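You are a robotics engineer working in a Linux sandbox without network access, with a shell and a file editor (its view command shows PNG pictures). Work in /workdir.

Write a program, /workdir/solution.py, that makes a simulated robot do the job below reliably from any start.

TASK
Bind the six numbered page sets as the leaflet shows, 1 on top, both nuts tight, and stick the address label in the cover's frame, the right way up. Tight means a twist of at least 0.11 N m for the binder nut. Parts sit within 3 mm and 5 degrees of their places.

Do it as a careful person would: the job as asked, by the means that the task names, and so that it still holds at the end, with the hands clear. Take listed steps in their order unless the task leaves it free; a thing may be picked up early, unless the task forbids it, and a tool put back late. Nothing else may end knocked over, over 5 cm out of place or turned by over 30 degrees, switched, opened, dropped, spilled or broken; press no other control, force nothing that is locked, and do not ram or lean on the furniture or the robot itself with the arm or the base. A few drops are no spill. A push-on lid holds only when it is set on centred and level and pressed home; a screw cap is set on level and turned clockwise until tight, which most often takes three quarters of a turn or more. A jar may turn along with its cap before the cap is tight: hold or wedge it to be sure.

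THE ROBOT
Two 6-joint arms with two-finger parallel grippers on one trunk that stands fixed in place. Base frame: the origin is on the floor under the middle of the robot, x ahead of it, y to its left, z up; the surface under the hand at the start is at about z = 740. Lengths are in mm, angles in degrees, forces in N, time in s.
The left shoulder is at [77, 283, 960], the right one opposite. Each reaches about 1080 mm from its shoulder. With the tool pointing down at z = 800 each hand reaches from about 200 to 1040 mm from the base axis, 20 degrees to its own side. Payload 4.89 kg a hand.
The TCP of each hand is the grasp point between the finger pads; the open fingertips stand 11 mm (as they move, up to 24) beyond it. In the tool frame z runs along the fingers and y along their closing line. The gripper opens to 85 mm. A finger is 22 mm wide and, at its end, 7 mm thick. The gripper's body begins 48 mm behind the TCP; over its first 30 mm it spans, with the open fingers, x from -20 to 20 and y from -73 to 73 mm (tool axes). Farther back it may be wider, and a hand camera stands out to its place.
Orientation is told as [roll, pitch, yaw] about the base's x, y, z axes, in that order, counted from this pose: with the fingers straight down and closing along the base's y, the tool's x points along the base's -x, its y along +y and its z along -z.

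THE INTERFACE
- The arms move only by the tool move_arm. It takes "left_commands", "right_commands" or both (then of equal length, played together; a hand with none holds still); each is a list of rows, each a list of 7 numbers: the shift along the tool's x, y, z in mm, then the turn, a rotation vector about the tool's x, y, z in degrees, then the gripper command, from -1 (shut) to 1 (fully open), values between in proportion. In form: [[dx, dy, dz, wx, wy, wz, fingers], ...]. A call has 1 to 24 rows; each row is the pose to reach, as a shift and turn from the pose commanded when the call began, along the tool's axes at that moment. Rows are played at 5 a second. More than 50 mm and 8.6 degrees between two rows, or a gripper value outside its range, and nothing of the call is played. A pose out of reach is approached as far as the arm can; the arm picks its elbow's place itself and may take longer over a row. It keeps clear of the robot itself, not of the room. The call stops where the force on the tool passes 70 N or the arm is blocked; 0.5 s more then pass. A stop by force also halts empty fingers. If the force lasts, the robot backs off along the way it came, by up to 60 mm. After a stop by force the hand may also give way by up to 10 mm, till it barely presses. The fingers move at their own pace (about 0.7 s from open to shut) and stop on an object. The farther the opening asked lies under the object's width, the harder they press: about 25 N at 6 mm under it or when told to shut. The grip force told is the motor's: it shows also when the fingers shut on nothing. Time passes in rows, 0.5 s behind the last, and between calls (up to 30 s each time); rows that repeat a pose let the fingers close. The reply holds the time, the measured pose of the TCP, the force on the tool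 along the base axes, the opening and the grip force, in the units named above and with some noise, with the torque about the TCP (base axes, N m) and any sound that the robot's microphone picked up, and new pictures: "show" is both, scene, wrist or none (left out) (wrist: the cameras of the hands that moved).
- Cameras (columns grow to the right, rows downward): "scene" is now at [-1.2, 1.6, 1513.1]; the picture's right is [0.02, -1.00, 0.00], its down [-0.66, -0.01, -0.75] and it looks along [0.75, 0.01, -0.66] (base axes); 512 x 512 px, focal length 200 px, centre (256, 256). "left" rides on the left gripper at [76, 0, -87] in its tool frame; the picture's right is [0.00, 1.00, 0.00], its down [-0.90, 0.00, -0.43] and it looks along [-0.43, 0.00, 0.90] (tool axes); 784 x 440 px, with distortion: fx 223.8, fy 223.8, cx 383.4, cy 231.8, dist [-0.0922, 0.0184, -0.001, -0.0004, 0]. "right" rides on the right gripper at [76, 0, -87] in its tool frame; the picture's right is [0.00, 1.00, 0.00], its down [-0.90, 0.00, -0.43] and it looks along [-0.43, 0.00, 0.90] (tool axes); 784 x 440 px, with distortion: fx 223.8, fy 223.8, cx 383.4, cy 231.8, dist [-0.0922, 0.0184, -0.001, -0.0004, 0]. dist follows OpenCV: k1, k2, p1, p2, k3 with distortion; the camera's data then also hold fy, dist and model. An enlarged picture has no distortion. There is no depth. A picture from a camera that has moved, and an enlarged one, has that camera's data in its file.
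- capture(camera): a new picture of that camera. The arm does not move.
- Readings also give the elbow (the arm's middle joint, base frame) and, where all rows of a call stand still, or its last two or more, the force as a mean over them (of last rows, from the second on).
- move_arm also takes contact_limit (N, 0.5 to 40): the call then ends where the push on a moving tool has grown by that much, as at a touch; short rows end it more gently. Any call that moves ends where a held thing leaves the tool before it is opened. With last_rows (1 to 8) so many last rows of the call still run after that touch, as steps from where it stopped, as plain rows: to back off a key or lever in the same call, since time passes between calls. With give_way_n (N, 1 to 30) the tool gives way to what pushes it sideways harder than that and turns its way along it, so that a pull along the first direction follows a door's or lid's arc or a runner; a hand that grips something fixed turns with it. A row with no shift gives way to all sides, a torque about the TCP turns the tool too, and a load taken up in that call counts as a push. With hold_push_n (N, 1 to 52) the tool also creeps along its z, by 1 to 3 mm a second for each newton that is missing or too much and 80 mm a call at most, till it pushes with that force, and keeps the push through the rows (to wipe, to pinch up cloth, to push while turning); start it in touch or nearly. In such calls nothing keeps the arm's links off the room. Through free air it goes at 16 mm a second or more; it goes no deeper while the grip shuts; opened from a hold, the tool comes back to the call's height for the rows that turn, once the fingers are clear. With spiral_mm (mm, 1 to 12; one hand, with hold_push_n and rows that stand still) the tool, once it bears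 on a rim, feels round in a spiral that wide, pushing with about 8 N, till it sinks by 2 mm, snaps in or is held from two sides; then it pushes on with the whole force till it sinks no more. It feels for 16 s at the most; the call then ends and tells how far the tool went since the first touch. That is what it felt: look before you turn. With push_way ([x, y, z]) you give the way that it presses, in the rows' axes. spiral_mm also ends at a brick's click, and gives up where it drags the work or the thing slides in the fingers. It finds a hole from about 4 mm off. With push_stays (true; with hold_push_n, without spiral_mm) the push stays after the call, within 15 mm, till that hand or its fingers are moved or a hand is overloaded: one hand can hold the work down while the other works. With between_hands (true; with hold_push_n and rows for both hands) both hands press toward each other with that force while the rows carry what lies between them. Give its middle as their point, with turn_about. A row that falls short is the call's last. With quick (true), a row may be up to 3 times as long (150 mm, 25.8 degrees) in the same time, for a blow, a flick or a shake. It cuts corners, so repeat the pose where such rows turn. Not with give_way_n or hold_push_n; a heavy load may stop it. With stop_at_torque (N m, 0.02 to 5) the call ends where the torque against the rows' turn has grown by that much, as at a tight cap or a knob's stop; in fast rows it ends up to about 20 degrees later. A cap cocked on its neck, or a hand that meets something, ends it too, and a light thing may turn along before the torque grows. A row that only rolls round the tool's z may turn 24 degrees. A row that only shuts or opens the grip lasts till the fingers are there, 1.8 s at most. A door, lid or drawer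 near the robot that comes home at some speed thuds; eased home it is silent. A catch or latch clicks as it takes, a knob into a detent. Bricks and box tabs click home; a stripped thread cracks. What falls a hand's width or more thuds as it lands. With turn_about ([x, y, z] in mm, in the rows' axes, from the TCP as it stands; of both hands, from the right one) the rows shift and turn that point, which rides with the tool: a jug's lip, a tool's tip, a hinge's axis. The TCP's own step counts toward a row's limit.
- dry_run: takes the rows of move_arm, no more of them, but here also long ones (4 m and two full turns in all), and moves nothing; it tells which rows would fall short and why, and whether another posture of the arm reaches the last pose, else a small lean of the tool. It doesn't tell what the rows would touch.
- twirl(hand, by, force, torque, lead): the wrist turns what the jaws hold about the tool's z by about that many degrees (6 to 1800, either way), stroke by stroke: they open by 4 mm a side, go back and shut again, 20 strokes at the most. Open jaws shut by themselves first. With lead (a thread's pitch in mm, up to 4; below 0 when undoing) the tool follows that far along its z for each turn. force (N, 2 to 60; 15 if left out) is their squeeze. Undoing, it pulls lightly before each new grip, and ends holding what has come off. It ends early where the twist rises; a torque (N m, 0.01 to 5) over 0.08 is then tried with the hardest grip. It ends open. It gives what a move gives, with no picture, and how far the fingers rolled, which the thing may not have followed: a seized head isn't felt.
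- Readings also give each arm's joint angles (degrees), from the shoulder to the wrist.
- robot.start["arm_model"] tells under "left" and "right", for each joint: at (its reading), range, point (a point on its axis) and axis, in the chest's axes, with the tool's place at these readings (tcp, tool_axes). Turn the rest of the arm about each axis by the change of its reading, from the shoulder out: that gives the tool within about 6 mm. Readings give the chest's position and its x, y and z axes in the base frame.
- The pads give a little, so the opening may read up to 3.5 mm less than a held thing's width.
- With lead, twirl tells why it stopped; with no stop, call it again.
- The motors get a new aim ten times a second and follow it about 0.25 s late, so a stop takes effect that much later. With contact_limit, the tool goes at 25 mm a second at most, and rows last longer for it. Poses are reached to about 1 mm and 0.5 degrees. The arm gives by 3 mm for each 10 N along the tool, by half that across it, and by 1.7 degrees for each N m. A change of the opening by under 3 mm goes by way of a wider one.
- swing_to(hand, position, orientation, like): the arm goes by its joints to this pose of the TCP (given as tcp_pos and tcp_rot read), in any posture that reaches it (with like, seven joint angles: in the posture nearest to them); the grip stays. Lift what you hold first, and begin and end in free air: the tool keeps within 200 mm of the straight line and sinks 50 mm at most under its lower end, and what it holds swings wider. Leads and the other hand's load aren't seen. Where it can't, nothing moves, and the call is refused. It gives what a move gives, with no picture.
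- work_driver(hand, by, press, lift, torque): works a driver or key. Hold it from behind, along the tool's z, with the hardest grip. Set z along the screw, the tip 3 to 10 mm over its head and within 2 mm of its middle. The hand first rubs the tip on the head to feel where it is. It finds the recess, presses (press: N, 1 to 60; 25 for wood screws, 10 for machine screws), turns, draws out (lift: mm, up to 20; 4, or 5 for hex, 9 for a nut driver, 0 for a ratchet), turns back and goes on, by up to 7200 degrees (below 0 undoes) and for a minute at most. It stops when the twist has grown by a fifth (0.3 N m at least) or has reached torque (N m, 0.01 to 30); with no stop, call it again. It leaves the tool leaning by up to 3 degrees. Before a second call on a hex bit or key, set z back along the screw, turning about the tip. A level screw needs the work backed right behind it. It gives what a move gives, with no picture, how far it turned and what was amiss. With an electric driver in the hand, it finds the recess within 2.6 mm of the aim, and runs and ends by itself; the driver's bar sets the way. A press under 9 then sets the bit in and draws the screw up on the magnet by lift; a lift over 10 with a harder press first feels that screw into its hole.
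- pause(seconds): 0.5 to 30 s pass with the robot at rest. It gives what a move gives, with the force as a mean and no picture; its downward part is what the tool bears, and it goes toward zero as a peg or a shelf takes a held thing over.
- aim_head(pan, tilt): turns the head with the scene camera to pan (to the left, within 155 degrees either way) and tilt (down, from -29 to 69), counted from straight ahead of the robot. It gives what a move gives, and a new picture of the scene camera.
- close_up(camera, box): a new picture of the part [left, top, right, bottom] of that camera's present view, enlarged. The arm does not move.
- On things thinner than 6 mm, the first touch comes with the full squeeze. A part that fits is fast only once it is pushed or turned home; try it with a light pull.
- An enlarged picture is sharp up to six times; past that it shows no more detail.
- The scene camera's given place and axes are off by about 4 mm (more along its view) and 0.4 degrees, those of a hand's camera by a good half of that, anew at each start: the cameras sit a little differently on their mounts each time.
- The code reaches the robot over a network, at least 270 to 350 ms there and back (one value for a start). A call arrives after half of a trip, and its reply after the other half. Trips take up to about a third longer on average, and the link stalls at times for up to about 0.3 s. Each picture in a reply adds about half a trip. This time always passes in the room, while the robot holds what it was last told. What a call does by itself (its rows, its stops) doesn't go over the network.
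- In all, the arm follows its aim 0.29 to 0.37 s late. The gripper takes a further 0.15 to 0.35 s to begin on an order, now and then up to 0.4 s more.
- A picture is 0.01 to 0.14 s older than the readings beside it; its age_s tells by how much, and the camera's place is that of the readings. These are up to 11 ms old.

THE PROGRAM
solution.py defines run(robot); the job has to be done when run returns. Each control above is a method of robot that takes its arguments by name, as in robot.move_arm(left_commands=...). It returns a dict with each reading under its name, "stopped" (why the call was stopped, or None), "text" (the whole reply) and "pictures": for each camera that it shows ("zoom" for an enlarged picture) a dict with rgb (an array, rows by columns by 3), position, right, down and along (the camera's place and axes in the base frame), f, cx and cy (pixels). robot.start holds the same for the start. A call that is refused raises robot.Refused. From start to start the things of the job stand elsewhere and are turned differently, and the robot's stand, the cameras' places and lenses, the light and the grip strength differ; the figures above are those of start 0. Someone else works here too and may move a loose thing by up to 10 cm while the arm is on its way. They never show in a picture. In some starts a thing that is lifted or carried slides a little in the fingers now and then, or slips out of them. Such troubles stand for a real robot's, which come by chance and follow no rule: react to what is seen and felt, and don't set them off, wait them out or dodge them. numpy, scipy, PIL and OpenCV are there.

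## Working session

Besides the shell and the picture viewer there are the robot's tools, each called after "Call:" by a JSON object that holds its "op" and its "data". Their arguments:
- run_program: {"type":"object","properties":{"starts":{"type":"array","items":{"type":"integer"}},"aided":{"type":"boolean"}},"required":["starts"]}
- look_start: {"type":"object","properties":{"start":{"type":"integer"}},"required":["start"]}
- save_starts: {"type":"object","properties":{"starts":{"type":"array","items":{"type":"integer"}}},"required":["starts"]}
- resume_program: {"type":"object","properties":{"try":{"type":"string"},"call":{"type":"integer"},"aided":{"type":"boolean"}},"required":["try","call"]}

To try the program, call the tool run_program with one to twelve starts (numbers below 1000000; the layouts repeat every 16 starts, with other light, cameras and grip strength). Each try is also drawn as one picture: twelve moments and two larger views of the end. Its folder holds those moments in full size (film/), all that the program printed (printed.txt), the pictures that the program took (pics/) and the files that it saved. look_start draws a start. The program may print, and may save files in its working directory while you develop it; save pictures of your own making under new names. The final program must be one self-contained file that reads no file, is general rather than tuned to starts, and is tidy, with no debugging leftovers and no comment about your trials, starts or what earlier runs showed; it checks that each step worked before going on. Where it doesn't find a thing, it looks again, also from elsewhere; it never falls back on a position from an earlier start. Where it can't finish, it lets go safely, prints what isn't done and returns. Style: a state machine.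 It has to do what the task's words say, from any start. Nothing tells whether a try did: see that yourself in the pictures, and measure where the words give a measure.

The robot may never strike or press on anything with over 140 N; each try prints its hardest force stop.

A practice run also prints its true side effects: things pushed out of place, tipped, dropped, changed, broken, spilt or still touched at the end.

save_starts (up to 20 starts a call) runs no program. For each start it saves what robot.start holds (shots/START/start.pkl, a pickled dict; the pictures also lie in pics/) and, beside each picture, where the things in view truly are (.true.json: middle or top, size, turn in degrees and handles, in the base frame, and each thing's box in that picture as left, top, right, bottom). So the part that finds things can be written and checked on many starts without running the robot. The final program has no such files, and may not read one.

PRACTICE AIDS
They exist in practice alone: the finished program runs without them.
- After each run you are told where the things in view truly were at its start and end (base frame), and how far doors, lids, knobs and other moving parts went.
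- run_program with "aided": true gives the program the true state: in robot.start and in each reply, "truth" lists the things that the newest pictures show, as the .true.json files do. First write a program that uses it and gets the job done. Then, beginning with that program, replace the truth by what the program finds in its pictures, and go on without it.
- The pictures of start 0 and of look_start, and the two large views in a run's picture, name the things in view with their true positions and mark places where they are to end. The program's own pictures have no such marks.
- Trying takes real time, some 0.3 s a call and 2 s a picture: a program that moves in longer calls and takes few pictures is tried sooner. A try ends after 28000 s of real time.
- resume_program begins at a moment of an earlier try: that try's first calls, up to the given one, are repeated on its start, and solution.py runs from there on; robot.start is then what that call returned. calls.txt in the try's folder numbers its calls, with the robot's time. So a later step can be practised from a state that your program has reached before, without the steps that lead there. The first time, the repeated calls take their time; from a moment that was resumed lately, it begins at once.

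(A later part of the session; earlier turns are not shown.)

```bash
cd /workdir; sed -n 381,730p src/d_job.py; cat src/z_dev.py; cat dev/probe.py
```

```text
                   + 10 * max(880, norm((part.p + path[-1] - SHOULDER[RIGHT])[:2])))
        least = min(5, clearance([part], spheres, boxes) - 1)
        for path in paths:
            places = [part.moved(shift) for shift in polyline(path)]
            if (spheres_at(places[-1], kind)[:, 0].min() > self.posts.p[0] - TABLE_EDGE + 35
                    and clearance(places[-1:], spheres, boxes) > 20 and clearance(places, spheres, boxes) > least):
                yield path

    def presses(self, kind, part, least):
        """The hands and poses that can put shut fingertips on top of a part."""
        spots = sorted((0.94 * sphere[0] for sphere in kind.spheres), key=abs)
        for tilt, along, hand, aside, spin in itertools.product(
                range(12, 62, 8), spots, (RIGHT, LEFT), (0, -25, 25, -55, 55, -85, 85), (90, 180)):
            point = part.at(along, 0, kind.thick)
            press = pressing(point, tool_axes(outward(hand, point) + aside, tilt, spin))
            if self.can_reach(hand, press) and self.rig.room(approach(hand, press), 0) > least:
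                yield hand, press

    def plan_drag(self, kind, part):
        """The hand, its pose on the part, and shifts that bring the part within reach or at least nearer."""
        paths = list(self.drag_paths(kind, part))
        enough = [path for path in paths[:30] if self.plan_pick(kind, part.moved(path[-1]))]
        for least in (8, 1):
            presses = list(self.presses(kind, part, least))
            for path, (hand, press) in itertools.product(enough + paths, presses):
                if all(self.can_reach(hand, press.moved(shift)) for shift in path):
                    rows = [press.moved(shift) for shift in polyline([*path, path[-1] + 40 * Z])]
                    if self.rig.room(rows, 0) > least:
                        return hand, press, path[1:]
        raise Setback(f"the {kind.name} is out of reach")

    def drag(self, kind, part):
        """Slide a part that cannot be pinched where it lies, with the fingertips on top of it."""
        rig = self.rig
        hand, press, shifts = self.plan_drag(kind, part)
        NOTE("drag", hand, press.p, shifts)
        ways = approach(hand, press)
        rig.park(other(hand))
        rig.opening[hand] = 0.0
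        rig.travel(hand, ways[4])
        rig.move(hand, ways[3], ways[2], ways[1], press.moved(7 * Z))
        if rig.touch(hand, press.moved(-5 * Z), 3) is None:
            raise Setback(f"the {kind.name} is not under the fingertips")
        rig.wipe(hand, [rig.aim[hand].moved(shift) for shift in shifts], 6)
        rig.move(hand, within_reach(hand, rig.aim[hand].moved(40 * Z)))

    def pick_part(self, kind):
        rig = self.rig
        if not next(self.labels(), None):
            raise Setback("the label feeder is not in sight")
        for _ in range(4):
            part = self.locate(kind)
            grasp = self.plan_pick(kind, part)
            if grasp:
                break
            self.drag(kind, part)
        else:
            raise Setback(f"the {kind.name} is still out of reach")
        hand, ways = grasp.hand, approach(grasp.hand, grasp.pick)
        rig.park(other(hand))
        rig.opening[hand] = kind.opening
        rig.travel(hand, ways[4])
        rig.move(hand, ways[3], ways[2])
        part = grasp.pick @ grasp.grip.inverse()
        seen = self.measure(kind, hand, part, 25)
        if not seen or norm(seen.p - part.p) > 8 or norm(turn_vector(part.R.T @ seen.R)) > 8:
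            raise Setback(f"the {kind.name} has been moved")
        ways = approach(hand, seen @ grasp.grip)
        rig.move(hand, ways[1])
        if (rig.touch(hand, ways[0], 6, step=5) or 0) > 3:
            raise Setback("the fingers came down on something")
        if abs(rig.fingers(hand, 0) - kind.width + 0.8) > 2.5:
            raise Setback(f"the {kind.name} is not between the fingers")
        too_high = (rig.pose(hand) @ grasp.grip.inverse()).p[2] - TABLE
        self.grasp = grasp._replace(grip=grasp.grip.moved(too_high * Z), pick=ways[0])
        rig.move(hand, *ways[1:], step=30)

    def set_on(self, kind, goal, depth):
        """Lower the part in hand over the post tips until it has sunk by a depth, and let go of it."""
        rig = self.rig
        hand, grip = self.grasp[:2]

        def sunk():
            NOTE("sunk", POST_TOP - (rig.pose(hand) @ grip.inverse()).p[2], (rig.pose(hand) @ grip.inverse()).p - goal.p)
            return POST_TOP - (rig.pose(hand) @ grip.inverse()).p[2]

        hover = goal.at_height(POST_TOP + 4) @ grip
        rig.move(hand, hover.moved(5 * Z))
        rig.settle(hand, hover, grip.inverse().p)
        rig.lower(hand, depth + 8, 4, step=2)
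        if sunk() < 1.8:
            rig.feel_for_hole(hand)
        if sunk() < depth - 1.2:
            rig.move(hand, hover.moved(5 * Z))
            raise Setback(f"the {kind.name} does not go over the post")
        rig.fingers(hand, kind.opening)
        self.grasp = None
        rig.move(hand, *corridor(hand, rig.aim[hand])[1:3])

    # ------------------------------------------------------------ clamp bar

    def pick_bar(self):
        self.pick_part(CLAMP_BAR)
        return self.set_bar

    def set_bar(self):
        rig = self.rig
        hand, grip, _, heading = self.grasp
        beside = (self.seat(CLAMP_BAR, heading) @ grip).moved(self.posts.R @ vec(-60, 0, 26))
        rig.travel(hand, corridor(hand, beside)[2], spheres_at(grip.inverse(), CLAMP_BAR))
        rig.move(hand, beside)
        face = rig.pose(hand) @ grip.inverse() @ level(z=BAR_THICK, yaw=-90)
        holes = find_holes(rig.look(hand, face.p, 55), face, 14, 2)
        if not holes:
            raise Setback("the bar's holes are not in sight")
        NOTE("bar in hand", face.inverse().at(*holes.p), holes.yaw - face.yaw)
        self.grasp = self.grasp._replace(grip=(holes @ level(z=-BAR_THICK, yaw=90)).inverse() @ rig.pose(hand))
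        seat = self.seat(CLAMP_BAR, self.posts.yaw + 90 * np.sign(math.sin(math.radians(heading - self.posts.yaw))))
        self.set_on(CLAMP_BAR, seat, POST_TOP - COVER_TOP - 1.5)
        top = seat.moved(BAR_THICK * Z)
        picture = rig.look(hand, top.p, 75)
        hit = find(picture, BAR_ON_COVER, top, 10, span(4, 1))[0]
        NOTE("bar on", hit.score, hit.pose.p - top.p, hit.pose.yaw - top.yaw)
        if hit.score < 0.5 or norm(hit.pose.p - top.p) > 6:
            raise Setback("the bar does not lie on the cover")
        self.follow_posts(picture)
        self.bar_on = True
        return self.pick_nut

    # ------------------------------------------------------------ nuts

    def pick_nut(self):
        self.pick_part(BINDER_NUT)
        return self.set_nut

    def gauge_nut(self):
        """Touch the cover with the nut, to learn how deep it sits in the fingers. Returns the grip."""
        rig = self.rig
        hand, grip, _, heading = self.grasp
        ways = corridor(hand, self.seat(BINDER_NUT, heading).at_height(COVER_TOP).moved(-45 * X) @ grip)
        rig.travel(hand, ways[3], spheres_at(grip.inverse(), BINDER_NUT))
        rig.move(hand, ways[2], ways[1], ways[0].moved(10 * Z))
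        if rig.lower(hand, 14, 3, step=2) is None:
            raise Setback("the nut does not meet the cover")
        NOTE("gauge", rig.pose(hand).p[2] - ways[0].p[2])
        grip = grip.moved((rig.pose(hand).p[2] - ways[0].p[2]) * Z)
        rig.move(hand, ways[0].moved(34 * Z))
        return grip

    def set_nut(self):
        rig = self.rig
        hand, _, _, heading = self.grasp
        grip = self.gauge_nut()
        rig.move(hand, (self.seat(BINDER_NUT, heading) @ grip).moved(20 * Z))
        top = rig.pose(hand) @ grip.inverse() @ level(z=NUT_THICK)
        hole = find(rig.look(hand, top.p, 25), NUT_HOLE, top, 8)[0]
        NOTE("nut in hand", hole.score, top.inverse().at(*hole.pose.p))
        if hole.score < 0.3:
            raise Setback("the nut's hole is not in sight")
        self.grasp = self.grasp._replace(grip=grip.moved(-top.inverse().at(*hole.pose.p)))
        self.set_on(BINDER_NUT, self.seat(BINDER_NUT, heading), POST_TOP - NUT_START)
        self.follow_nut(hand, NUT_START)
        self.nuts_on += 1
        return self.turn_nut

    def follow_nut(self, hand, height):
        """See that the nut sits on its post at this height, and where the post now is."""
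        top = self.seat(BINDER_NUT, 0).at_height(height + NUT_THICK)
        hole = find(self.rig.look(hand, top.p, 25), NUT_HOLE, top, 6)[0]
        NOTE("nut on post", hole.score, hole.pose.p - top.p)
        if hole.score < 0.3:
            raise Setback("the nut is not on its post")
        self.set_posts(self.posts.moved(hole.pose.p - top.p))

    def plan_strokes(self, post):
        """The hand, its grip and the headings between which it can turn the nut."""
        hands = sorted((RIGHT, LEFT), key=lambda hand: norm(self.rig.pose(hand).p - post))
        for tilt, hand in itertools.product((0, 8, 14, 20, 26, 32), hands):
            middle, grip = outward(hand, post), pinch(tilt, 0)
            for half in (120, 90, 60):
                poses = [level(*post[:2], NUT_START, middle + aside) @ grip for aside in span(half, 15)]
                if (all(reachable(hand, pose, 8) for pose in poses)
                        and self.rig.room([pose.moved(20 * Z) for pose in poses], BINDER_NUT.opening) > 8):
                    return hand, grip, middle + half, middle - half
        raise Setback("no hand can turn the nut")

    def turn_nut(self):
        rig = self.rig
        post = self.seat(BINDER_NUT, 0).p
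        hand, grip, first, last = self.plan_strokes(post)
        middle, seated = (first + last) / 2, COVER_TOP + BAR_THICK
        turned = 0.0

        def holding(heading):
            sunk = THREAD_PITCH * (turned + first - heading) / 360
            return level(*post[:2], max(seated, NUT_START - sunk), heading) @ grip

        def arc(start, end, pitch):
            return [holding(angle) for angle in np.linspace(start, end, math.ceil(abs(end - start) / pitch) + 1)[1:]]

        def stroke():
            """Grip the nut and turn it, slowly once it resists. Returns the heading reached and whether it is tight."""
            if abs(rig.fingers(hand, 0) - NUT_WIDTH + 0.8) > 3:
                raise Setback("the nut is not between the fingers")
            heading, firm, slack = first, 0, 3
            while heading > last + 6 and firm < 4:
                if slack >= 3:
                    if not rig.play(hand, route(hand, rig.aim[hand], arc(heading, last, 8)), stop_at_torque=0.13):
                        return last, False
                    heading, slack = middle + (level(yaw=-middle) @ rig.pose(hand) @ grip.inverse()).yaw, 0
                heading -= 6
                rig.move(hand, holding(heading), rest=3)
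                twist = rig.torque(hand, post)[2]
                NOTE("creep", turned + first - heading, twist)
                firm += int(twist > TIGHT) + int(twist > 1.6 * TIGHT)
                slack = slack + 1 if twist < TIGHT / 2.5 else 0
            return heading, firm >= 4

        rig.park(other(hand))
        rig.opening[hand] = BINDER_NUT.opening
        ways = corridor(hand, holding(first))
        rig.travel(hand, ways[2])
        rig.move(hand, ways[1])
        rig.move(hand, ways[0], step=8, rest=3)
        while turned < 10 * 360:
            heading, tight = stroke()
            rig.fingers(hand, BINDER_NUT.opening)
            if tight:
                rig.move(hand, *corridor(hand, rig.aim[hand])[1:3])
                self.follow_nut(hand, seated)
                self.nuts_tight += 1
                return self.next_step()
            turned += first - heading
            rig.follow(hand, arc(heading, first, 22) + [holding(first)] * 3, quick=True)
        raise Setback("the nut turns without getting tight")

    # ------------------------------------------------------------ label

    def fingertips(self, *point):
        """The left hand's pose with its shut fingertips at a point over the frame."""
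        for tilt in range(12, 45, 3):
            axes = tool_axes(outward(LEFT, self.frame.p), tilt, -90)
            if reachable(LEFT, Pose(self.frame.at(30, -42, 20) - FINGERTIP * axes[:, 2], axes), 8):
                break
        return pressing(self.frame.at(*point), axes)

    def watch_frame(self):
        """Have the left hand look down on the cover, and measure the frame. Returns the picture."""
        rig = self.rig
        guess = (self.posts @ level(-FRAME_AHEAD)).at_height(COVER_TOP)
        rig.opening[LEFT] = 85.0
        rig.travel(LEFT, rig.viewpoint(LEFT, guess.p, -150, 215, 18))
        picture = rig.look(LEFT, guess.p, 70)
        frame = find(picture, FRAME, guess, 10, span(4, 0.5))[0]
        NOTE("frame", frame.score, frame.pose.p - guess.p, frame.pose.yaw - guess.yaw)
        if frame.score < 0.4:
            raise Setback("the frame is not in sight")
        self.frame = frame.pose
        return picture

    def locate_label(self):
        """Search for the label, make sure of it with a close look and learn its print."""
        rig = self.rig
        for guess in self.labels():
            if rig.visit(RIGHT, guess.p, 90, 210, 15):
                rough = find(rig.look(RIGHT, guess.p, 130), LABEL, guess, 110, span(45, 3))[0]
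                picture = rig.look(RIGHT, rough.pose.p, 70)
                exact = find(picture, LABEL_EDGES, rough.pose, 8, span(5, 0.5))[0]
                NOTE("label", rough.score, exact.score, exact.pose.p, exact.pose.yaw)
                if rough.score > 0.55 and exact.score > 0.35:
                    self.set_feeder(exact.pose)
                    self.print = printed(picture, exact.pose)
                    return exact.pose
        raise Setback("the label is not to be found")

    def peel_label(self):
        rig = self.rig
        label, grip = self.locate_label(), label_grip(67)
        rig.opening[RIGHT] = 24.0
        rig.travel(RIGHT, label @ level(-70, 0, 90) @ grip)
        rig.move(RIGHT, label @ level(-55, 0, 45) @ grip)
        again = find(rig.look(RIGHT, label.p, 60), self.print, label, 10, span(4, 1))[0]
        NOTE("label again", again.score, again.pose.p - label.p, again.pose.yaw - label.yaw)
        if again.score < 0.45 or norm(again.pose.p - label.p) > 7:
            raise Setback("the feeder has been moved")
        rig.move(RIGHT, label @ level(-45) @ grip)
        if rig.touch(RIGHT, label @ grip, 5, step=5) is not None:
            raise Setback("the fingers met something at the feeder")
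        rig.fingers(RIGHT, 0)
        self.grasp = Grasp(RIGHT, label_grip(72), label @ grip, self.posts.yaw)
        peeling = [label @ Pose(vec(0, -10, rise), turn(X, -roll)) @ level(0, 10) @ grip
                   for roll, rise in ((4, 0), (8, 0), (12, 0), (14, 2), (14, 5), (14, 10), (12, 20), (0, 70))]
        rig.move(RIGHT, *peeling, step=5)
        return self.lay_label

    def lay_label(self):
        """Lay the label's free end in the frame, pin it with the other hand and draw the fingers out."""
        rig = self.rig
        self.watch_frame()
        frame, grip = self.frame, self.grasp.grip
        wanted = frame @ level(-0.4, 1.0, 1.5)
        aim = wanted @ level(z=8.5)
        rig.move(RIGHT, aim @ level(-70, -60, 60) @ grip, aim @ level(z=36) @ grip)
        for _ in range(5):
            rig.move(RIGHT, aim @ grip, step=6)
            label = find(rig.look(LEFT, frame.p, 70), self.print, wanted, 22, span(15, 0.5))[0]
            NOTE("print", label.score, frame.inverse().at(*label.pose.p), label.pose.yaw - frame.yaw)
            if label.score < 0.45:
                self.grasp = None
                raise Setback("the label is not in the fingers")
            if norm(label.pose.p - wanted.p) < 1.0 and abs(label.pose.yaw - wanted.yaw) < 1.6:
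                break
            aim = wanted @ label.pose.inverse() @ aim
        rig.opening[LEFT] = 0.0
        rig.move(LEFT, within_reach(LEFT, self.fingertips(0, 35, 70)), self.fingertips(0, 20, 16))
        if rig.lower(LEFT, 22, 3) is None:
            raise Setback("the fingertips do not meet the label")
        rig.play(LEFT, [rig.aim[LEFT]] * 6, hold_push_n=6, push_stays=True)
        rig.fingers(RIGHT, 5)
        self.grasp, self.label_laid = None, True
        held = rig.aim[RIGHT]
        rig.move(RIGHT, held @ level(z=-25), step=3)
        rig.move(RIGHT, held @ level(z=-70), (held @ level(z=-110)).moved(frame.R @ vec(0, -120, 60)))
        return self.press_label

    def press_label(self):
        rig = self.rig
        rig.opening[LEFT] = 0.0
        for aside in (20, 0, -20, -39, 39):
            rig.move(LEFT, rig.aim[LEFT].moved(8 * Z), *[self.fingertips(-24, aside, z) for z in (8, 1)], step=15)
            rig.wipe(LEFT, [self.fingertips(27, aside, 0)], 6)
        rig.move(LEFT, rig.aim[LEFT].moved(15 * Z), within_reach(LEFT, self.fingertips(0, 35, 70)))
        return self.inspect

    def inspect(self):
        picture = self.watch_frame()
        label = find(picture, self.print, self.frame.moved(0.3 * Z), 10, span(8, 0.5))[0]
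        NOTE("end", label.score, self.frame.inverse().at(*label.pose.p), label.pose.yaw - self.frame.yaw)
        if label.score < 0.45 or norm(label.pose.p - self.frame.p) > 3 or abs(label.pose.yaw - self.frame.yaw) > 5:
            raise Setback("the label does not lie in the middle of the frame")
        self.label_on = True
        return self.finish


def run(robot):
    Job(robot).run()


# ---- dev tail
import pickle, traceback, base64
np.set_printoptions(precision=2, suppress=True, linewidth=200)
LOG = open('log.txt', 'w')
NCALL = [0]
def NOTE(*a):
    print('   #', *[round(v, 3) if isinstance(v, float) else v for v in a], file=LOG, flush=True)
_call = Rig.call
def call(self, control, **kw):
    r = _call(self, control, **kw)
    NCALL[0] += 1
    hs = [h for h in (LEFT, RIGHT) if h + '_commands' in kw]
    if hs:
        h = hs[0]
        print(NCALL[0], r['time'], h[0], len(kw[h + '_commands']), r[h + '_tcp_pos'], r[h + '_tcp_rot'], 'F', r[h + '_contact_force'], 'T', r[h + '_ft_torque'], 'w', r[h + '_width'],
              (r['stopped'] or '')[:110], *[l for l in r['text'].split('\n') if 'sound' in l.lower() or 'microphone' in l.lower()], file=LOG, flush=True)
    else:
        print(NCALL[0], r.get('time'), control, kw.get('camera', ''), *([r[kw['camera'] + k] for k in ('_tcp_pos', '_tcp_rot')] if kw.get('camera', 'scene') != 'scene' else []), file=LOG, flush=True)
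    for t in self.now.pop('truth', []) if self.now is not self.robot.start else []:
        key = (t['name'], tuple(t['centre']), t['yaw'], t['tilt'])
        if key not in SEEN:
            SEEN.add(key); print('      T', *key, t['foot_top_z'], file=LOG, flush=True)
    return r
SEEN = set()
Rig.call = call
def wrap(name):
    f = getattr(Job, name)
    def g(self):
        print('==', name, 'after call', NCALL[0], file=LOG, flush=True)
        d = {k: v for k, v in self.__dict__.items() if k not in ('rig', 'print')}
        r = {k: v for k, v in self.rig.__dict__.items() if k not in ('robot', 'now', 'lens')}
        r['lens'] = {c: {k: (v if k != 'rgb' else v.shape) for k, v in l.items()} for c, l in self.rig.lens.items()}
        with np.printoptions(precision=6, threshold=99999, linewidth=99999):
            print(NCALL[0], repr((name, d, r)).replace('\n', ' '), file=open('states.txt', 'a'))
        try:
            return f(self)
        except Setback as e:
            print('!! SETBACK', name, e, file=LOG, flush=True); raise
    g.__name__ = name
    setattr(Job, name, g)
for n in STATES if 'STATES' in globals() else 'recover finish survey calibrate pick_sheet thread_sheet check_sheet find_feeder pick_bar set_bar pick_nut set_nut turn_nut peel_label lay_label press_label inspect'.split():
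    if hasattr(Job, n): wrap(n)
array = np.array
float32 = np.float32
RESUME = None
def run(robot):
    if RESUME:
        robot.start = {**robot.pause(seconds=0.5), 'pictures': {}}
    job = Job(robot)
    if RESUME:
        NCALL[0], (name, d, r) = RESUME
        NCALL[0] += 1
        for l in r['lens'].values(): l['rgb'] = np.zeros(l['rgb'], np.uint8)
        job.__dict__.update(d); job.rig.__dict__.update(r)
        job.survey = getattr(job, name)
    job.run()

_peel = Job.peel_label
def peel_label(self):
    rig = self.rig
    if not hasattr(self, 'probed') and abs(self.posts.p[1] - 50) < 20:
        self.probed = True
        post = self.posts.at(0, -POST_ASIDE, 0)
        hand, grip, first, last = self.plan_strokes(post)
        pose = lambda a: level(*post[:2], COVER_TOP + BAR_THICK, (first + last) / 2 - a) @ grip
        rig.park(other(hand)); rig.opening[hand] = 38.0
        ways = corridor(hand, pose(0)); rig.travel(hand, ways[2]); rig.move(hand, ways[1]); rig.move(hand, ways[0], step=8, rest=3)
        rig.fingers(hand, 0)
        for a in (0, 1, 2, 3, 4, 6, 8, 10):
            rig.move(hand, pose(a), rest=5); NOTE('probe', a, rig.torque(hand, post)[2], rig.force(hand))
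        rig.fingers(hand, 38.0); rig.move(hand, *corridor(hand, rig.aim[hand])[1:3])
    return _peel(self)
Job.peel_label = peel_label
```

```bash
cd /workdir; cat src/b_vision.py; cat dev/lg.sh
```

```text
# ---------------------------------------------------------------- pictures

class Picture:
    """An undistorted picture as white-balanced log colours, with its camera's pose."""

    def __init__(self, data, camera, usual):
        self.camera = camera
        self.focal, self.centre = data["f"], vec(data["cx"], data["cy"])
        colours = log_colours(data)
        cast = (usual[2] - usual[0]) / 2
        self.colours = colours - np.float32([-cast, 0, cast]) - table_colour(colours, usual).mean()

    def flat(self, plane, a, b):
        """The colours at the points a, b of a plane, and whether the picture shows them."""
        points = plane.p + a[..., None] * plane.R[:, 0] + b[..., None] * plane.R[:, 1]
        local = (points - self.camera.p) @ self.camera.R
        pixels = self.centre - 0.5 + self.focal * local[..., :2] / local[..., 2:].clip(1)
        shown = ((pixels >= 0) & (pixels < self.colours.shape[1::-1])).all(axis=-1)
        colours = cv2.remap(self.colours, pixels.clip(-9, 9999).astype(np.float32), None,
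                            cv2.INTER_LINEAR, borderMode=cv2.BORDER_REPLICATE)
        return colours, shown

    def ray(self, point, origin, normal):
        """Where the line of sight through a point meets another plane."""
        way = point - self.camera.p
        return self.camera.p + way * ((origin - self.camera.p) @ normal) / (way @ normal)


def log_colours(data):
    return np.log(data["rgb"].astype(np.float32) + 10)


def table_like(colours):
    green = colours[..., 1] - (colours[..., 0] + colours[..., 2]) / 2
    return ((green - 0.06) / 0.1).clip(0, 1)


def table_colour(colours, usual=np.float32([4.2, 4.4, 4.2])):
    """The colour of the dark green table in a picture, or the usual one if too little of it shows."""
    table = colours[(table_like(colours) > 0.9) & (colours[..., 1] < usual[1] + 0.35)]
    return np.median(table, axis=0) if len(table) > 500 else usual


def untinted(colours):
    return ((0.35 - np.abs(colours[..., 2] - colours[..., 0])) / 0.2).clip(0, 1)


def pale_on_table(colours, res):
    table = table_like(colours)
    return (1 - table) * untinted(colours) * (colours[..., 0] / 0.35).clip(0, 1) - table


def grey_on_table(colours, res):
    table = table_like(colours)
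    return (1 - table) * untinted(colours) - table


def bright(colours, res):
    return (colours[..., 0] / 0.5 - 0.3).clip(0, 1)


def blue_on_orange(colours, res):
    return (colours[..., 2] - colours[..., 0]).clip(-0.5, 0.4)


def redness(colours, res):
    return colours[..., 0]


def spots(colours, res):
    """How much each point differs from the surface around it."""
    coded = (colours * 70 + 128).clip(0, 255).astype(np.uint8)
    around = (cv2.medianBlur(coded, int(7.5 / res) * 2 + 1) - np.float32(127.5)) / 70
    return np.linalg.norm(cv2.GaussianBlur(colours, (0, 0), 1) - around, axis=-1).clip(0, 0.4) / 0.4


def edges(colours, res):
    """The direction of the edges, as the cosine and sine of twice its angle; shadows count less."""
    tints = cv2.GaussianBlur(colours - 0.85 * colours.mean(axis=-1, keepdims=True), (0, 0), 1.3)
    along_b, along_a = np.gradient(tints, res, axis=(0, 1))
    doubled = ((along_a + 1j * along_b) ** 2).sum(axis=-1)
    strength = cv2.GaussianBlur((along_a ** 2 + along_b ** 2).sum(axis=-1), (0, 0), 0.7 / res)
    return np.dstack([doubled.real, doubled.imag]) / (strength[..., None] + 0.001)


def likeness(colours, colour):
    red = colours[..., 0] - colours[..., 1] - colour[0]
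    blue = colours[..., 2] - colours[..., 1] - colour[1]
    bright = colours.mean(axis=-1) - colour[2]
    return np.exp(-(red ** 2 + blue ** 2) / 0.03 - bright ** 2 / 0.5)


def rim(distance, width):
    """Weights that compare a band inside an outline with a band outside it."""
    return -distance * np.exp(-distance ** 2 / (2 * width ** 2))


def rectangle(a, b, half_a, half_b):
    return np.maximum(np.abs(a) - half_a, np.abs(b) - half_b)


def island(distance, shore):
    """Weights that compare all of a thing with the ground around it, leaving out its sides."""
    return (distance < 0) - 1.0 * ((distance > shore) & (distance < shore + 10))


def leaflet_foot(a, b):
    return rim(rectangle(a - 100, b, 100, 210), 12) * (a < 60)


def frame_line(a, b):
    off = rectangle(a, b, 39.4, 56.4) / 1.2
    return (1 - off ** 2) * np.exp(-off ** 2 / 2)


# What to look for: a feature of the colours, weights over the thing's outline,
# half the size of that pattern, and the size of a cell.
Shape = namedtuple("Shape", "feature weights half res")
BINDER = Shape(blue_on_orange, lambda a, b: rim(rectangle(a, b, 76, 107), 5), (90, 120), 3.0)
LEAFLET = Shape(pale_on_table, leaflet_foot, (60, 240), 6.0)
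BAR = Shape(pale_on_table, lambda a, b: island(rectangle(a, b, 73, 8), 8), (92, 27), 2.0)
NUT = Shape(grey_on_table, lambda a, b: island(np.hypot(a, b) - 11, 7), (29, 29), 2.0)
BAR_ON_COVER = Shape(redness, lambda a, b: rim(rectangle(a, b, 75, 9), 1.5), (80, 14), 0.7)
LABEL = Shape(bright, lambda a, b: island(rectangle(a, b, 33, 49), 3), (47, 63), 3.0)
LABEL_EDGES = Shape(redness, lambda a, b: rim(rectangle(a, b, 34, 50), 1.0), (37, 53), 0.4)
FRAME = Shape(redness, frame_line, (44, 61), 0.4)
HOLE_PAIR = Shape(spots, lambda a, b: rim(np.hypot(a, np.abs(b) - POST_ASIDE) - 3.4, 1.0), (7, 47), 0.5)
HOLE = Shape(spots, lambda a, b: rim(np.hypot(a, b) - 3.4, 0.35), (8, 8), 0.15)
NUT_HOLE = Shape(spots, lambda a, b: rim(np.hypot(a, b) - 3.0, 0.4), (8, 8), 0.15)

Hit = namedtuple("Hit", "score pose")


def lying(sheet):
    """The shape of a sheet that lies flat, and so in brighter light than in the rack."""
    return Shape(lambda colours, res: likeness(colours, np.add(sheet.colour, (0, 0, 0.3))),
                 lambda a, b: rim(rectangle(a, b, SHEET_DEPTH / 2, 105.5), 2.5), (82, 113), 1.0)


def printed(picture, label):
    """The shape of the print on the label's far left part, as a picture shows it."""
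    def weights(a, b):
        ink = picture.flat(label, a, b)[0][..., 0]
        part = rectangle(a - 14, b - 20, 19, 29) < 0
        return (ink - ink[part].mean()) * part

    return Shape(redness, weights, (36, 52), 0.4)


def grid(half, res):
    return np.meshgrid(*[np.arange(-n, n + 1) * res for n in np.ceil(np.array(half) / res)])


def summit(scores):
    """The highest cell of a map, to a fraction of a cell, counted from the map's middle."""
    row, column = np.unravel_index(scores.argmax(), scores.shape)
    place = []
    for line, k in ((scores[row], column), (scores[:, column], row)):
        bend = line[k - 1] - 2 * line[k] + line[k + 1] if 0 < k < len(line) - 1 else 0
        place.append(k - (len(line) - 1) / 2 + ((line[k - 1] - line[k + 1]) / (2 * bend) if bend else 0))
    return vec(*place), (row, column)


def find(picture, shape, plane, reach, angles=(0,), count=1):
    """The best places for a shape that lies in a plane, within reach of the plane's origin."""
    half = np.max([np.abs(turn(Z, angle)[:2, :2]) @ shape.half for angle in angles], axis=0)
    colours, shown = picture.flat(plane, *grid(half + reach, shape.res))
    feature = shape.feature(colours, shape.res).astype(np.float32)
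    feature[~shown] = np.median(feature)
    a, b = grid(half, shape.res)
    maps = []
    for angle in np.radians(angles):
        cos, sin = math.cos(angle), math.sin(angle)
        weights = shape.weights(a * cos + b * sin, b * cos - a * sin)
        weights /= np.where(weights > 0, weights.clip(0).sum(), (-weights).clip(0).sum())
        maps.append(cv2.matchTemplate(feature, weights.astype(np.float32), cv2.TM_CCORR))
    best, which = np.max(maps, axis=0), np.argmax(maps, axis=0)
    hits = []
    for _ in range(count):
        place, cell = summit(best)
        hits.append(Hit(float(best[cell]), plane @ level(*place * shape.res, 0, angles[which[cell]])))
        cv2.circle(best, (int(cell[1]), int(cell[0])), int(min(shape.half) / shape.res), -1.0, -1)
    return hits


def span(limit, step):
    return np.arange(-limit, limit + step / 2, step)


def pair_pose(first, second, normal):
    """The pose midway between two holes or posts, with y from the first to the second."""
    along = (second - first) / norm(second - first)
    return Pose((first + second) / 2, np.column_stack([np.cross(along, normal), along, normal]))


def find_holes(picture, plane, reach, turned):
    """The pose of a part's two holes, or None. Their spacing tells how far away they are."""
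    rough = find(picture, HOLE_PAIR, plane, reach, span(turned, 1))[0].pose
    holes = [find(picture, HOLE, rough @ level(0, side * POST_ASIDE), 3.5)[0] for side in (-1, 1)]
    scale = 2 * POST_ASIDE / norm(holes[1].pose.p - holes[0].pose.p)
    if min(hole.score for hole in holes) > 0.25 and abs(scale - 1) < 0.07:
        eye = picture.camera.p
        return pair_pose(*[eye + scale * (hole.pose.p - eye) for hole in holes], plane.R[:, 2])
    return None


def tip_outline(picture, tip, width):
    """Weights for the edges of a post's upper end, as the camera sees it."""
    foot = complex(*tip.inverse().at(*picture.ray(tip.p - 6 * Z, tip.p, Z))[:2])

    def weights(a, b):
        share = ((a + 1j * b) / foot).real.clip(0, 1)
        off_axis = a + 1j * b - share * foot
        doubled = np.exp(2j * np.angle(off_axis) - (abs(off_axis) - 2.5) ** 2 / (2 * width ** 2)) * (share < 1)
        return np.dstack([doubled.real, doubled.imag])

    return weights


def find_post_tips(picture, posts, reach):
    """The tips of the right and the left post, or None."""
    right, left = (tip_outline(picture, posts @ level(0, side * POST_ASIDE), 0.5) for side in (-1, 1))
    pair = Shape(edges, lambda a, b: right(a, b + POST_ASIDE) + left(a, b - POST_ASIDE), (8, 48), 0.3)
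    rough = find(picture, pair, posts, reach, span(reach / 8, 0.5))[0].pose
    guesses = [rough @ level(0, side * POST_ASIDE) for side in (-1, 1)]
    tips = [find(picture, Shape(edges, tip_outline(picture, guess, 0.15), (7, 7), 0.15), guess, max(2, reach / 4))[0]
            for guess in guesses]
    NOTE("tips", tips[0].score, tips[1].score)
    if min(tip.score for tip in tips) > 1.4 and abs(norm(tips[1].pose.p - tips[0].pose.p) - 2 * POST_ASIDE) < 5:
        return [tip.pose.p for tip in tips]
    return None


def find_rack(picture, around, reach):
    """The pose of the rack's first slot and the slot of each sheet, read from the tabs; or None."""
    res = 2.0
    a, b = grid(reach, res)

    def evidence(sheet, slot):
        tab = sheet.tab_aside is not None
        height = FIRST_SLOT_TOP + slot * SLOT_RISE + (TAB_HEIGHT / 2 if tab else -6)
        plane = around.at_height(height) @ level(slot * SLOT_PITCH, sheet.tab_aside if tab else 0)
        colours, shown = picture.flat(plane, a, b)
        match = np.float32(likeness(colours, sheet.colour) * shown)
        return cv2.GaussianBlur(match, (0, 0), 4, sigmaY=5, borderType=cv2.BORDER_CONSTANT)

    maps = np.array([[evidence(sheet, slot) for slot in range(len(SHEETS))] for sheet in SHEETS])
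    _, (row, column) = summit(np.log(maps.max(axis=1) + 0.02).sum(axis=0))
    scores = maps[:, :, row, column]
    slots = [int(slot) for slot in scores[:-1].argmax(axis=1)]
    slots += [slot for slot in range(len(SHEETS)) if slot not in slots]
    if len(slots) != len(SHEETS) or scores[range(len(SHEETS)), slots].min() < 0.12:
        return None
    near = np.hypot(a - a[row, column], b - b[row, column]) < 12
    model = np.array([(slot * SLOT_PITCH, sheet.tab_aside) for sheet, slot in zip(SHEETS[:-1], slots)])
    seen = model + [summit(maps[k, slot] * near)[0] * res for k, slot in enumerate(slots[:-1])]
    fit = least_squares(lambda v: (model @ turn(Z, v[2])[:2, :2].T + v[:2] - seen).ravel(),
                        [a[row, column], b[row, column], 0], loss="soft_l1").x
    return around @ level(fit[0], fit[1], 0, fit[2]), slots


def fit_mount(sightings, posts):
    """A hand camera's offset on its mount and the posts' pose, from views of the posts' tips."""
    def unpack(v):
        return Pose(v[:3], turn(v[3:6], 1)), posts @ level(v[6], v[7], 0, v[8])

    def misfit(v):
        mount, true_posts = unpack(v)
        errors = []
        for camera, tips in sightings:
            true_camera = camera @ mount
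            for side, tip in zip((-1, 1), tips):
                way = true_camera.R @ camera.R.T @ (tip - camera.p)
                seen = true_camera.p + way * (POST_RIM - true_camera.p[2]) / way[2]
                errors += list((seen - true_posts.at(0, side * POST_ASIDE, 0))[:2] / 0.15)
        return np.r_[errors, v[:3] / 2, v[3:6] / 0.25]

    fit = least_squares(misfit, np.zeros(9))
    if np.abs(fit.fun[:-6]).max() > 7:
        raise Setback("the views of the posts disagree")
    return unpack(fit.x)


#!/bin/bash
# lg.sh run from_pattern nlines [truth regex]
awk -v p="$2" '$0~p{on=1} on' /workdir/runs/$1/log.txt | grep -E "^[^ ]|   #|T .*(${4:-XXX})" | grep -vE "close_up|pause" | sed -E 's/stopped in row/STOP/; s/the force on the tool changed by as much as was asked.*/touch/; s/; the commanded.*//; s/, / /g' | cut -c1-${W:-170} | head -${3:-40}
```

```bash
cd /workdir; ls runs | tail -14; for r in runs/037*; do echo $r; grep -E "probe|SETBACK|gauge|# end|# frame" $r/log.txt | cut -c1-120; done
```

```text
036_start8
036_start9
037_start12
037_start16
037_start18
037_start20
037_start25
037_start3
037_start38
037_start40
037_start43
037_start45
037_start47
037_start5
runs/037_start12
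!! SETBACK pick_nut stopped in row 7 (right hand): the held thing left the tool; the commanded pose is now the measured 
   # gauge -0.2
   # gauge -0.3
   # probe 0 -0.038 [ 1.3 -1.5  0. ]
   # probe 1 0.122 [-2.3 -0.8  0.1]
   # probe 2 0.11 [0.4 0.  0.4]
   # probe 3 0.151 [-0.9  0.  -0.9]
   # probe 4 0.138 [ 0.1  1.8 -0.1]
   # probe 6 0.079 [-0.2  0.8  3.6]
   # probe 8 0.132 [ 0.  -1.7  2.6]
   # probe 10 0.182 [-3.9 -0.2  2.1]
   # frame 0.908 [0.81 3.19 0.  ] -2.0
   # frame 0.874 [2.44 2.08 0.  ] -1.0
   # end 1.161 [-1.77 -1.23  0.3 ] -6.0
!! SETBACK inspect the label does not lie in the middle of the frame
   # frame 0.858 [3.49 1.8  0.  ] -0.5
   # end 1.161 [-1.79 -1.24  0.3 ] -6.0
!! SETBACK inspect the label does not lie in the middle of the frame
   # frame 0.86 [3.32 1.56 0.  ] -0.5
   # end 1.158 [-1.79 -1.24  0.3 ] -6.0
!! SETBACK inspect the label does not lie in the middle of the frame
   # frame 0.856 [3.56 1.72 0.  ] -0.5
   # end 1.155 [-1.8  -1.08  0.3 ] -6.0
!! SETBACK inspect the label does not lie in the middle of the frame
runs/037_start16
!! SETBACK pick_nut the nut is not between the fingers
   # gauge -0.2
   # gauge -0.2
   # frame 0.912 [0.21 3.33 0.  ] -2.0
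   # frame 0.925 [2.18 1.9  0.  ] -1.0
   # end 1.207 [ 0.49 -0.21  0.3 ] -2.0
runs/037_start18
   # gauge -0.1
!! SETBACK set_nut the nut does not meet the cover
   # gauge -0.2
   # probe 0 -0.032 [ 0.3  2.2 -0.3]
   # probe 1 0.102 [ 0.6 -2.5  0.4]
   # probe 2 0.143 [ 0.1 -3.3  0.5]
   # probe 3 0.112 [ 0.2 -2.7  0.2]
   # probe 4 0.115 [ 1.8 -4.1 -0.3]
   # probe 6 0.123 [ 0.  -2.4 -0.1]
   # probe 8 0.123 [ 1.2 -3.4 -0.3]
   # probe 10 0.154 [ 0.2 -2.8  0.2]
   # frame 0.966 [1.31 1.31 0.  ] -0.5
   # frame 0.945 [2.83 0.71 0.  ] 0.0
   # end 1.187 [ 0.05 -0.04  0.3 ] -0.5
runs/037_start20
   # gauge 0.1
   # gauge -0.097
   # frame 0.892 [-0.96  1.23  0.  ] -1.0
   # frame 0.895 [-0.22  0.57  0.  ] -1.0
   # end 1.284 [0.92 0.05 0.3 ] 0.5
runs/037_start25
!! SETBACK pick_sheet stopped in row 8 (left hand): the held thing left the tool; the commanded pose is now the measured
!! SETBACK set_bar the right arm fell short
!! SETBACK set_bar the bar does not lie on the cover
!! SETBACK pick_bar the clamp bar is not to be found
!! SETBACK pick_bar the clamp bar is not to be found
runs/037_start3
   # gauge -0.1
   # gauge -0.103
   # frame 0.943 [-0.93  3.18  0.  ] -2.5
   # frame 0.932 [0.47 2.08 0.  ] -2.0
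   # end 1.193 [0.13 0.42 0.3 ] -0.5
runs/037_start38
   # gauge 0.0
   # gauge -0.21
   # probe 0 -0.033 [-2.8  3.4  1.5]
   # probe 1 0.085 [-2.2  4.4  0. ]
   # probe 2 0.125 [-0.3  3.3  0.4]
   # probe 3 0.116 [ 0.3  3.4 -0.2]
   # probe 4 0.127 [-0.2  2.9  0.8]
   # probe 6 0.089 [-0.4  2.  -1.8]
   # probe 8 0.098 [ 1.3  0.8 -3.1]
   # probe 10 0.148 [-0.6  3.8 -0.3]
   # frame 0.95 [1.36 1.32 0.  ] -1.0
   # frame 0.947 [2.95 0.08 0.  ] 0.0
   # end 1.19 [-0.02 -0.35  0.3 ] -1.0
runs/037_start40
!! SETBACK pick_bar the clamp bar is not between the fingers
   # gauge 0.603
   # gauge -0.205
   # probe 0 0.04 [ 1.4 -1.9  2.2]
   # probe 1 0.081 [ 1.7 -2.3  3.2]
   # probe 2 0.143 [ 0.8 -3.   1.9]
   # probe 3 0.084 [ 1.6 -3.   3.1]
   # probe 4 0.083 [ 0.7 -2.8  1.9]
   # probe 6 0.164 [ 1.2 -3.3  2.1]
   # probe 8 0.135 [ 0.9 -4.   2.6]
   # probe 10 0.126 [ 1.2 -4.9  1.9]
   # frame 0.967 [0.02 1.95 0.  ] -1.5
   # frame 0.953 [4.36 1.77 0.  ] -1.0
   # end 1.226 [0.02 0.37 0.3 ] -1.5
runs/037_start43
   # gauge -0.003
   # gauge -0.203
   # frame 0.887 [-0.61  2.24  0.  ] -1.5
   # frame 0.91 [4.35 1.35 0.  ] -0.5
   # end 1.208 [0.57 0.58 0.3 ] 0.5
runs/037_start45
   # gauge -0.301
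   # gauge -0.4
   # frame 0.952 [0.91 1.65 0.  ] -0.5
   # frame 0.926 [1.77 0.85 0.  ] -1.5
   # end 1.14 [-0.16  1.06  0.3 ] -0.5
runs/037_start47
   # gauge -0.401
   # gauge -0.2
   # frame 0.923 [-0.83  2.16  0.  ] -1.0
   # frame 0.925 [1.32 0.97 0.  ] 0.0
   # end 1.189 [ 0.25 -0.86  0.3 ] -2.0
runs/037_start5
!! SETBACK pick_sheet stopped in row 8 (left hand): the held thing left the tool; the commanded pose is now the measured
   # gauge 0.011
   # gauge -0.106
   # frame 0.958 [-0.69  1.98  0.  ] -1.5
   # frame 0.939 [3.17 1.17 0.  ] -0.5
   # end 1.15 [-0.31 -0.36  0.3 ] 0.0
```

```bash
cd /workdir; grep -E "creep|== turn_nut|== peel" runs/037_start12/log.txt | cut -c1-100 | head -60; W=200 dev/lg.sh 037_start12 '== turn_nut after call 4' 200 'nut' | tail -90 | head -70
```

```text
== turn_nut after call 255
   # creep 2174.361 -0.008
   # creep 2180.361 0.04
   # creep 2186.361 0.03
   # creep 2201.833 0.077
   # creep 2207.833 0.09
   # creep 2213.833 0.112
   # creep 2219.833 0.18
   # creep 2225.833 0.144
   # creep 2231.833 0.224
== turn_nut after call 380
   # creep 2191.276 0.06
   # creep 2197.276 0.1
   # creep 2203.276 0.12
   # creep 2209.276 0.09
   # creep 2215.276 0.17
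   # creep 2221.276 0.19
   # creep 2227.276 0.232
== peel_label after call 456
```

```bash
cd /workdir; ls runs/037_start12; cat runs/037_start12/printed.txt | tail -20; tail -5 runs/037_start12/calls.txt | cut -c1-300; grep -E "T .*nut" runs/037_start12/log.txt | tail -30
```

```text
calls.txt
film
film.png
log.txt
pics
printed.txt
solution.py
states.txt
pick_nut: stopped in row 7 (right hand): the held thing left the tool; the commanded pose is now the measured one
The part has slipped out of the fingers.
inspect: the label does not lie in the middle of the frame
inspect: the label does not lie in the middle of the frame
inspect: the label does not lie in the middle of the frame
inspect: the label does not lie in the middle of the frame
Not done: label
552 1233.9 s pause
553 1234.2 s close_up
554 1238.0 s move_arm
555 1243.5 s move_arm
556 1247.6 s move_arm
      T binder nut (870.0, 9.0, 835.0) 83.0 0 [828.0, 841.0]
      T binder nut (870.0, 9.0, 835.0) 82.0 0 [828.0, 841.0]
      T binder nut (872.0, 89.0, 834.0) -36.0 0 [828.0, 841.0]
      T binder nut (870.0, 9.0, 834.0) 80.0 0 [828.0, 841.0]
      T binder nut (870.0, 9.0, 835.0) 78.0 0 [828.0, 841.0]
      T binder nut (870.0, 9.0, 834.0) 76.0 0 [828.0, 841.0]
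      T binder nut (870.0, 9.0, 835.0) 76.0 0 [828.0, 841.0]
      T binder nut (872.0, 89.0, 834.0) -35.0 0 [828.0, 841.0]
      T binder nut (872.0, 89.0, 835.0) -35.0 0 [828.0, 841.0]
      T binder nut (871.0, 9.0, 834.0) 77.0 0 [828.0, 841.0]
      T binder nut (871.0, 9.0, 835.0) 77.0 0 [828.0, 841.0]
      T binder nut (873.0, 89.0, 834.0) -35.0 0 [828.0, 841.0]
      T binder nut (872.0, 9.0, 834.0) 77.0 0 [828.0, 841.0]
      T binder nut (873.0, 89.0, 835.0) -35.0 0 [828.0, 841.0]
      T binder nut (872.0, 9.0, 835.0) 77.0 0 [828.0, 841.0]
      T binder nut (873.0, 89.0, 834.0) -34.0 0 [828.0, 841.0]
      T binder nut (873.0, 89.0, 835.0) -34.0 0 [828.0, 841.0]
      T binder nut (872.0, 9.0, 835.0) 78.0 0 [828.0, 841.0]
      T binder nut (872.0, 9.0, 834.0) 78.0 0 [828.0, 841.0]
      T binder nut (873.0, 9.0, 834.0) 78.0 0 [828.0, 841.0]
      T binder nut (873.0, 9.0, 835.0) 78.0 0 [828.0, 841.0]
      T binder nut (874.0, 89.0, 834.0) -34.0 0 [828.0, 841.0]
      T binder nut (874.0, 89.0, 835.0) -34.0 0 [828.0, 841.0]
      T binder nut (874.0, 9.0, 835.0) 78.0 0 [828.0, 841.0]
      T binder nut (874.0, 9.0, 834.0) 78.0 0 [828.0, 841.0]
      T binder nut (874.0, 9.0, 834.0) 79.0 0 [828.0, 841.0]
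      T binder nut (874.0, 89.0, 835.0) -33.0 0 [828.0, 841.0]
      T binder nut (873.0, 9.0, 835.0) 79.0 0 [828.0, 841.0]
      T binder nut (874.0, 89.0, 834.0) -33.0 0 [828.0, 841.0]
      T binder nut (874.0, 9.0, 835.0) 79.0 0 [828.0, 841.0]
```

```bash
cd /workdir; awk '/== turn_nut after call 380/{on=1} on' runs/037_start12/log.txt | grep -E "^[^ ]|   #|T .*nut" | sed -E 's/, / /g' | cut -c1-190 | awk '/creep 2191/{on=1} on' | head -90
```

```text
   # creep 2191.276 0.06
433 952.3 l 4 [871.9 90.0 853.5] [0.0 0.0 60.8] F [-0.2 -0.1 -0.7] T [-0.05 0.02 0.1] w 22.1 
      T binder nut (872.0 90.0 835.0) -7.0 0 [828.0 841.0]
   # creep 2197.276 0.1
434 954.2 l 4 [871.9 90.0 853.5] [0.0 0.1 55.0] F [0.3 -0.2 0.5] T [0.03 0.02 0.12] w 22.1 
      T binder nut (872.0 90.0 835.0) -12.0 0 [828.0 841.0]
   # creep 2203.276 0.12
435 956.1 l 4 [871.9 89.9 853.5] [0.0 0.1 49.0] F [0.5 -0.4 -0.2] T [0.08 -0.01 0.09] w 22.1 
      T binder nut (872.0 90.0 835.0) -19.0 0 [828.0 841.0]
   # creep 2209.276 0.09
436 958.0 l 4 [871.8 89.7 853.5] [0.0 0.1 42.8] F [-0.1 -0.3 0.1] T [-0.03 0.01 0.17] w 22.1 
      T binder nut (872.0 90.0 835.0) -24.0 0 [828.0 841.0]
   # creep 2215.276 0.17
437 959.8 l 4 [871.7 89.6 853.4] [0.0 0.1 36.6] F [-0.2 -2.7 0.2] T [-0.06 -0.05 0.19] w 22.1 
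      T binder nut (872.0 89.0 835.0) -30.0 0 [828.0 841.0]
      T binder nut (870.0 9.0 835.0) 85.0 0 [828.0 841.0]
   # creep 2221.276 0.19
438 961.7 l 4 [871.2 89.1 853.4] [-0.2 0.1 31.0] F [0.1 -3.9 0.9] T [-0.05 0.01 0.23] w 22.3 
      T binder nut (871.0 89.0 835.0) -35.0 0 [828.0 841.0]
      T binder nut (869.0 9.0 835.0) 84.0 0 [828.0 841.0]
   # creep 2227.276 0.232
439 963.5 l 2 [871.2 90.0 853.3] [0.2 -0.1 30.4] F [0.2 0.1 0.0] T [-0.03 -0.01 0.0] w 37.9 
      T binder nut (871.0 89.0 835.0) -36.0 0 [828.0 841.0]
440 965.0 l 2 [870.2 90.8 907.5] [0.2 -0.1 30.4] F [-0.3 -0.3 0.0] T [0.0 -0.02 0.03] w 37.9 
441 966.5 pause 
442 966.5 close_up left [870.2 90.8 908.5] [0.2 -0.1 30.4]
   # nut on post 0.93 [-0.95 -1.51  0.  ]
443 969.6 l 7 [869.3 9.0 910.3] [0.0 -8.1 -27.1] F [-0.9 -0.1 0.5] T [0.04 0.02 0.01] w 37.9 
444 970.9 l 1 [869.2 10.2 874.9] [0.0 -8.1 -27.0] F [-0.2 -0.2 -0.1] T [-0.02 0.01 0.0] w 37.9 
445 973.1 l 6 [869.0 9.2 855.1] [0.0 -8.1 -27.0] F [-0.1 -0.8 1.0] T [0.01 0.02 -0.02] w 37.9 
446 975.2 l 2 [869.0 9.1 855.1] [0.0 -8.2 -27.0] F [-1.4 -2.3 -0.2] T [-0.03 0.02 -0.02] w 22.4 
447 977.5 l 6 [869.1 9.2 855.1] [0.0 -8.2 -27.0] F [1.3 -1.5 0.0] T [-0.09 0.03 -0.04] w 22.4 
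   # probe 0 -0.038 [ 1.3 -1.5  0. ]
448 979.7 l 6 [869.7 9.1 855.3] [0.0 -8.1 -27.8] F [-2.3 -0.8 0.1] T [-0.05 0.01 0.12] w 22.4 
      T binder nut (872.0 89.0 835.0) -36.0 0 [828.0 841.0]
      T binder nut (870.0 9.0 835.0) 84.0 0 [828.0 841.0]
   # probe 1 0.122 [-2.3 -0.8  0.1]
449 982.0 l 6 [869.8 9.1 855.3] [0.0 -8.1 -28.7] F [0.4 0.0 0.4] T [-0.01 -0.03 0.11] w 22.1 
      T binder nut (870.0 9.0 835.0) 83.0 0 [828.0 841.0]
   # probe 2 0.11 [0.4 0.  0.4]
450 984.2 l 6 [869.9 9.1 855.3] [0.0 -8.0 -29.6] F [-0.9 0.0 -0.9] T [-0.02 -0.02 0.15] w 22.1 
   # probe 3 0.151 [-0.9  0.  -0.9]
451 986.4 l 6 [869.8 9.0 855.3] [0.0 -8.0 -30.8] F [0.1 1.8 -0.1] T [-0.09 0.01 0.14] w 22.1 
      T binder nut (870.0 9.0 835.0) 82.0 0 [828.0 841.0]
   # probe 4 0.138 [ 0.1  1.8 -0.1]
452 988.7 l 6 [869.8 9.0 855.3] [0.0 -8.0 -32.7] F [-0.2 0.8 3.6] T [-0.16 0.11 0.08] w 22.1 
      T binder nut (872.0 89.0 834.0) -36.0 0 [828.0 841.0]
      T binder nut (870.0 9.0 834.0) 80.0 0 [828.0 841.0]
   # probe 6 0.079 [-0.2  0.8  3.6]
453 991.1 l 6 [869.8 9.0 855.3] [0.0 -8.0 -34.8] F [0.0 -1.7 2.6] T [0.12 -0.06 0.13] w 22.1 
      T binder nut (870.0 9.0 835.0) 78.0 0 [828.0 841.0]
   # probe 8 0.132 [ 0.  -1.7  2.6]
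454 993.4 l 6 [869.9 9.0 855.2] [0.0 -7.9 -36.7] F [-3.9 -0.2 2.1] T [-0.05 0.03 0.18] w 22.1 
      T binder nut (870.0 9.0 834.0) 76.0 0 [828.0 841.0]
   # probe 10 0.182 [-3.9 -0.2  2.1]
455 995.7 l 2 [870.0 9.0 855.3] [0.0 -7.9 -36.8] F [-0.7 0.6 0.2] T [-0.01 -0.01 -0.01] w 38.5 
      T binder nut (870.0 9.0 835.0) 76.0 0 [828.0 841.0]
456 997.2 l 2 [869.9 7.9 909.0] [0.0 -8.0 -36.8] F [0.1 -0.3 -0.2] T [0.03 0.01 -0.03] w 38.5 
== peel_label after call 456
457 1001.5 l 16 [562.0 420.4 1219.2] [0.1 -0.1 -0.1] F [-0.7 -0.3 -0.2] T [0.01 0.03 0.0] w 38.5 
458 1001.5 close_up scene
459 1001.5 close_up scene
460 1001.5 close_up scene
461 1001.5 close_up scene
   # candidate 0.763 [ 881.56 -252.96  816.  ] 0.0
462 1008.2 r 13 [852.9 -258.1 920.9] [-14.8 0.0 101.4] F [0.4 0.7 0.2] T [0.01 0.0 0.02] w 85.2 
463 1009.7 pause 
464 1009.7 close_up right [852.9 -258.2 921.4] [-14.8 0.0 101.4]
465 1011.7 pause 
466 1011.7 close_up right [852.9 -258.1 921.4] [-14.8 0.0 101.4]
   # label 0.795 0.603 [ 876.27 -252.91  816.  ] 1.0
467 1015.2 r 7 [767.0 -301.6 916.4] [-66.8 0.1 90.9] F [0.0 0.1 0.1] T [-0.01 -0.01 -0.01] w 24.2 
468 1016.7 r 2 [782.4 -300.7 871.7] [-66.9 0.1 90.9] F [0.2 0.7 0.4] T [-0.05 -0.02 -0.02] w 24.2 
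469 1018.1 pause 
470 1018.1 close_up right [782.4 -300.8 871.9] [-67.0 0.1 90.9]
   # label again 1.361 [ 0.02 -0.13  0.  ] 0.0
471 1020.4 r 2 [792.8 -299.5 826.8] [-67.0 0.1 90.9] F [0.1 -0.8 -0.1] T [-0.04 -0.02 -0.03] w 24.2 
472 1023.5 r 10 [838.1 -299.8 826.4] [-66.9 0.1 90.9] F [-0.4 0.0 0.6] T [0.01 -0.04 -0.02] w 24.2 
473 1025.3 r 2 [838.1 -299.9 826.8] [-67.0 0.0 90.9] F [1.6 -0.4 1.0] T [-0.01 -0.04 -0.04] w 0.3 
474 1029.9 r 17 [838.1 -300.1 897.0] [-66.7 0.0 91.4] F [0.3 0.5 0.3] T [0.02 0.01 0.02] w 0.3 
== lay_label after call 474
475 1035.4 l 22 [761.8 65.0 927.7] [9.1 15.3 -175.7] F [-0.6 0.8 0.0] T [-0.01 0.0 -0.03] w 84.9 
476 1036.8 pause 
477 1036.8 close_up left [761.8 65.0 927.8] [9.1 15.5 -175.7]
   # frame 0.908 [0.81 3.19 0.  ] -2.0
478 1040.8 r 10 [751.6 8.8 873.6] [-72.0 0.0 88.1] F [0.7 -0.5 0.3] T [0.0 0.0 -0.02] w 0.3 
479 1043.1 r 6 [752.3 8.4 837.3] [-72.0 0.0 88.2] F [-1.0 0.2 0.0] T [0.01 -0.02 -0.03] w 0.3 
480 1044.5 pause 
481 1044.5 close_up left [761.8 65.0 927.8] [9.1 15.5 -175.7]
   # print 1.217 [-0.4   2.26  1.5 ] 0.5
```

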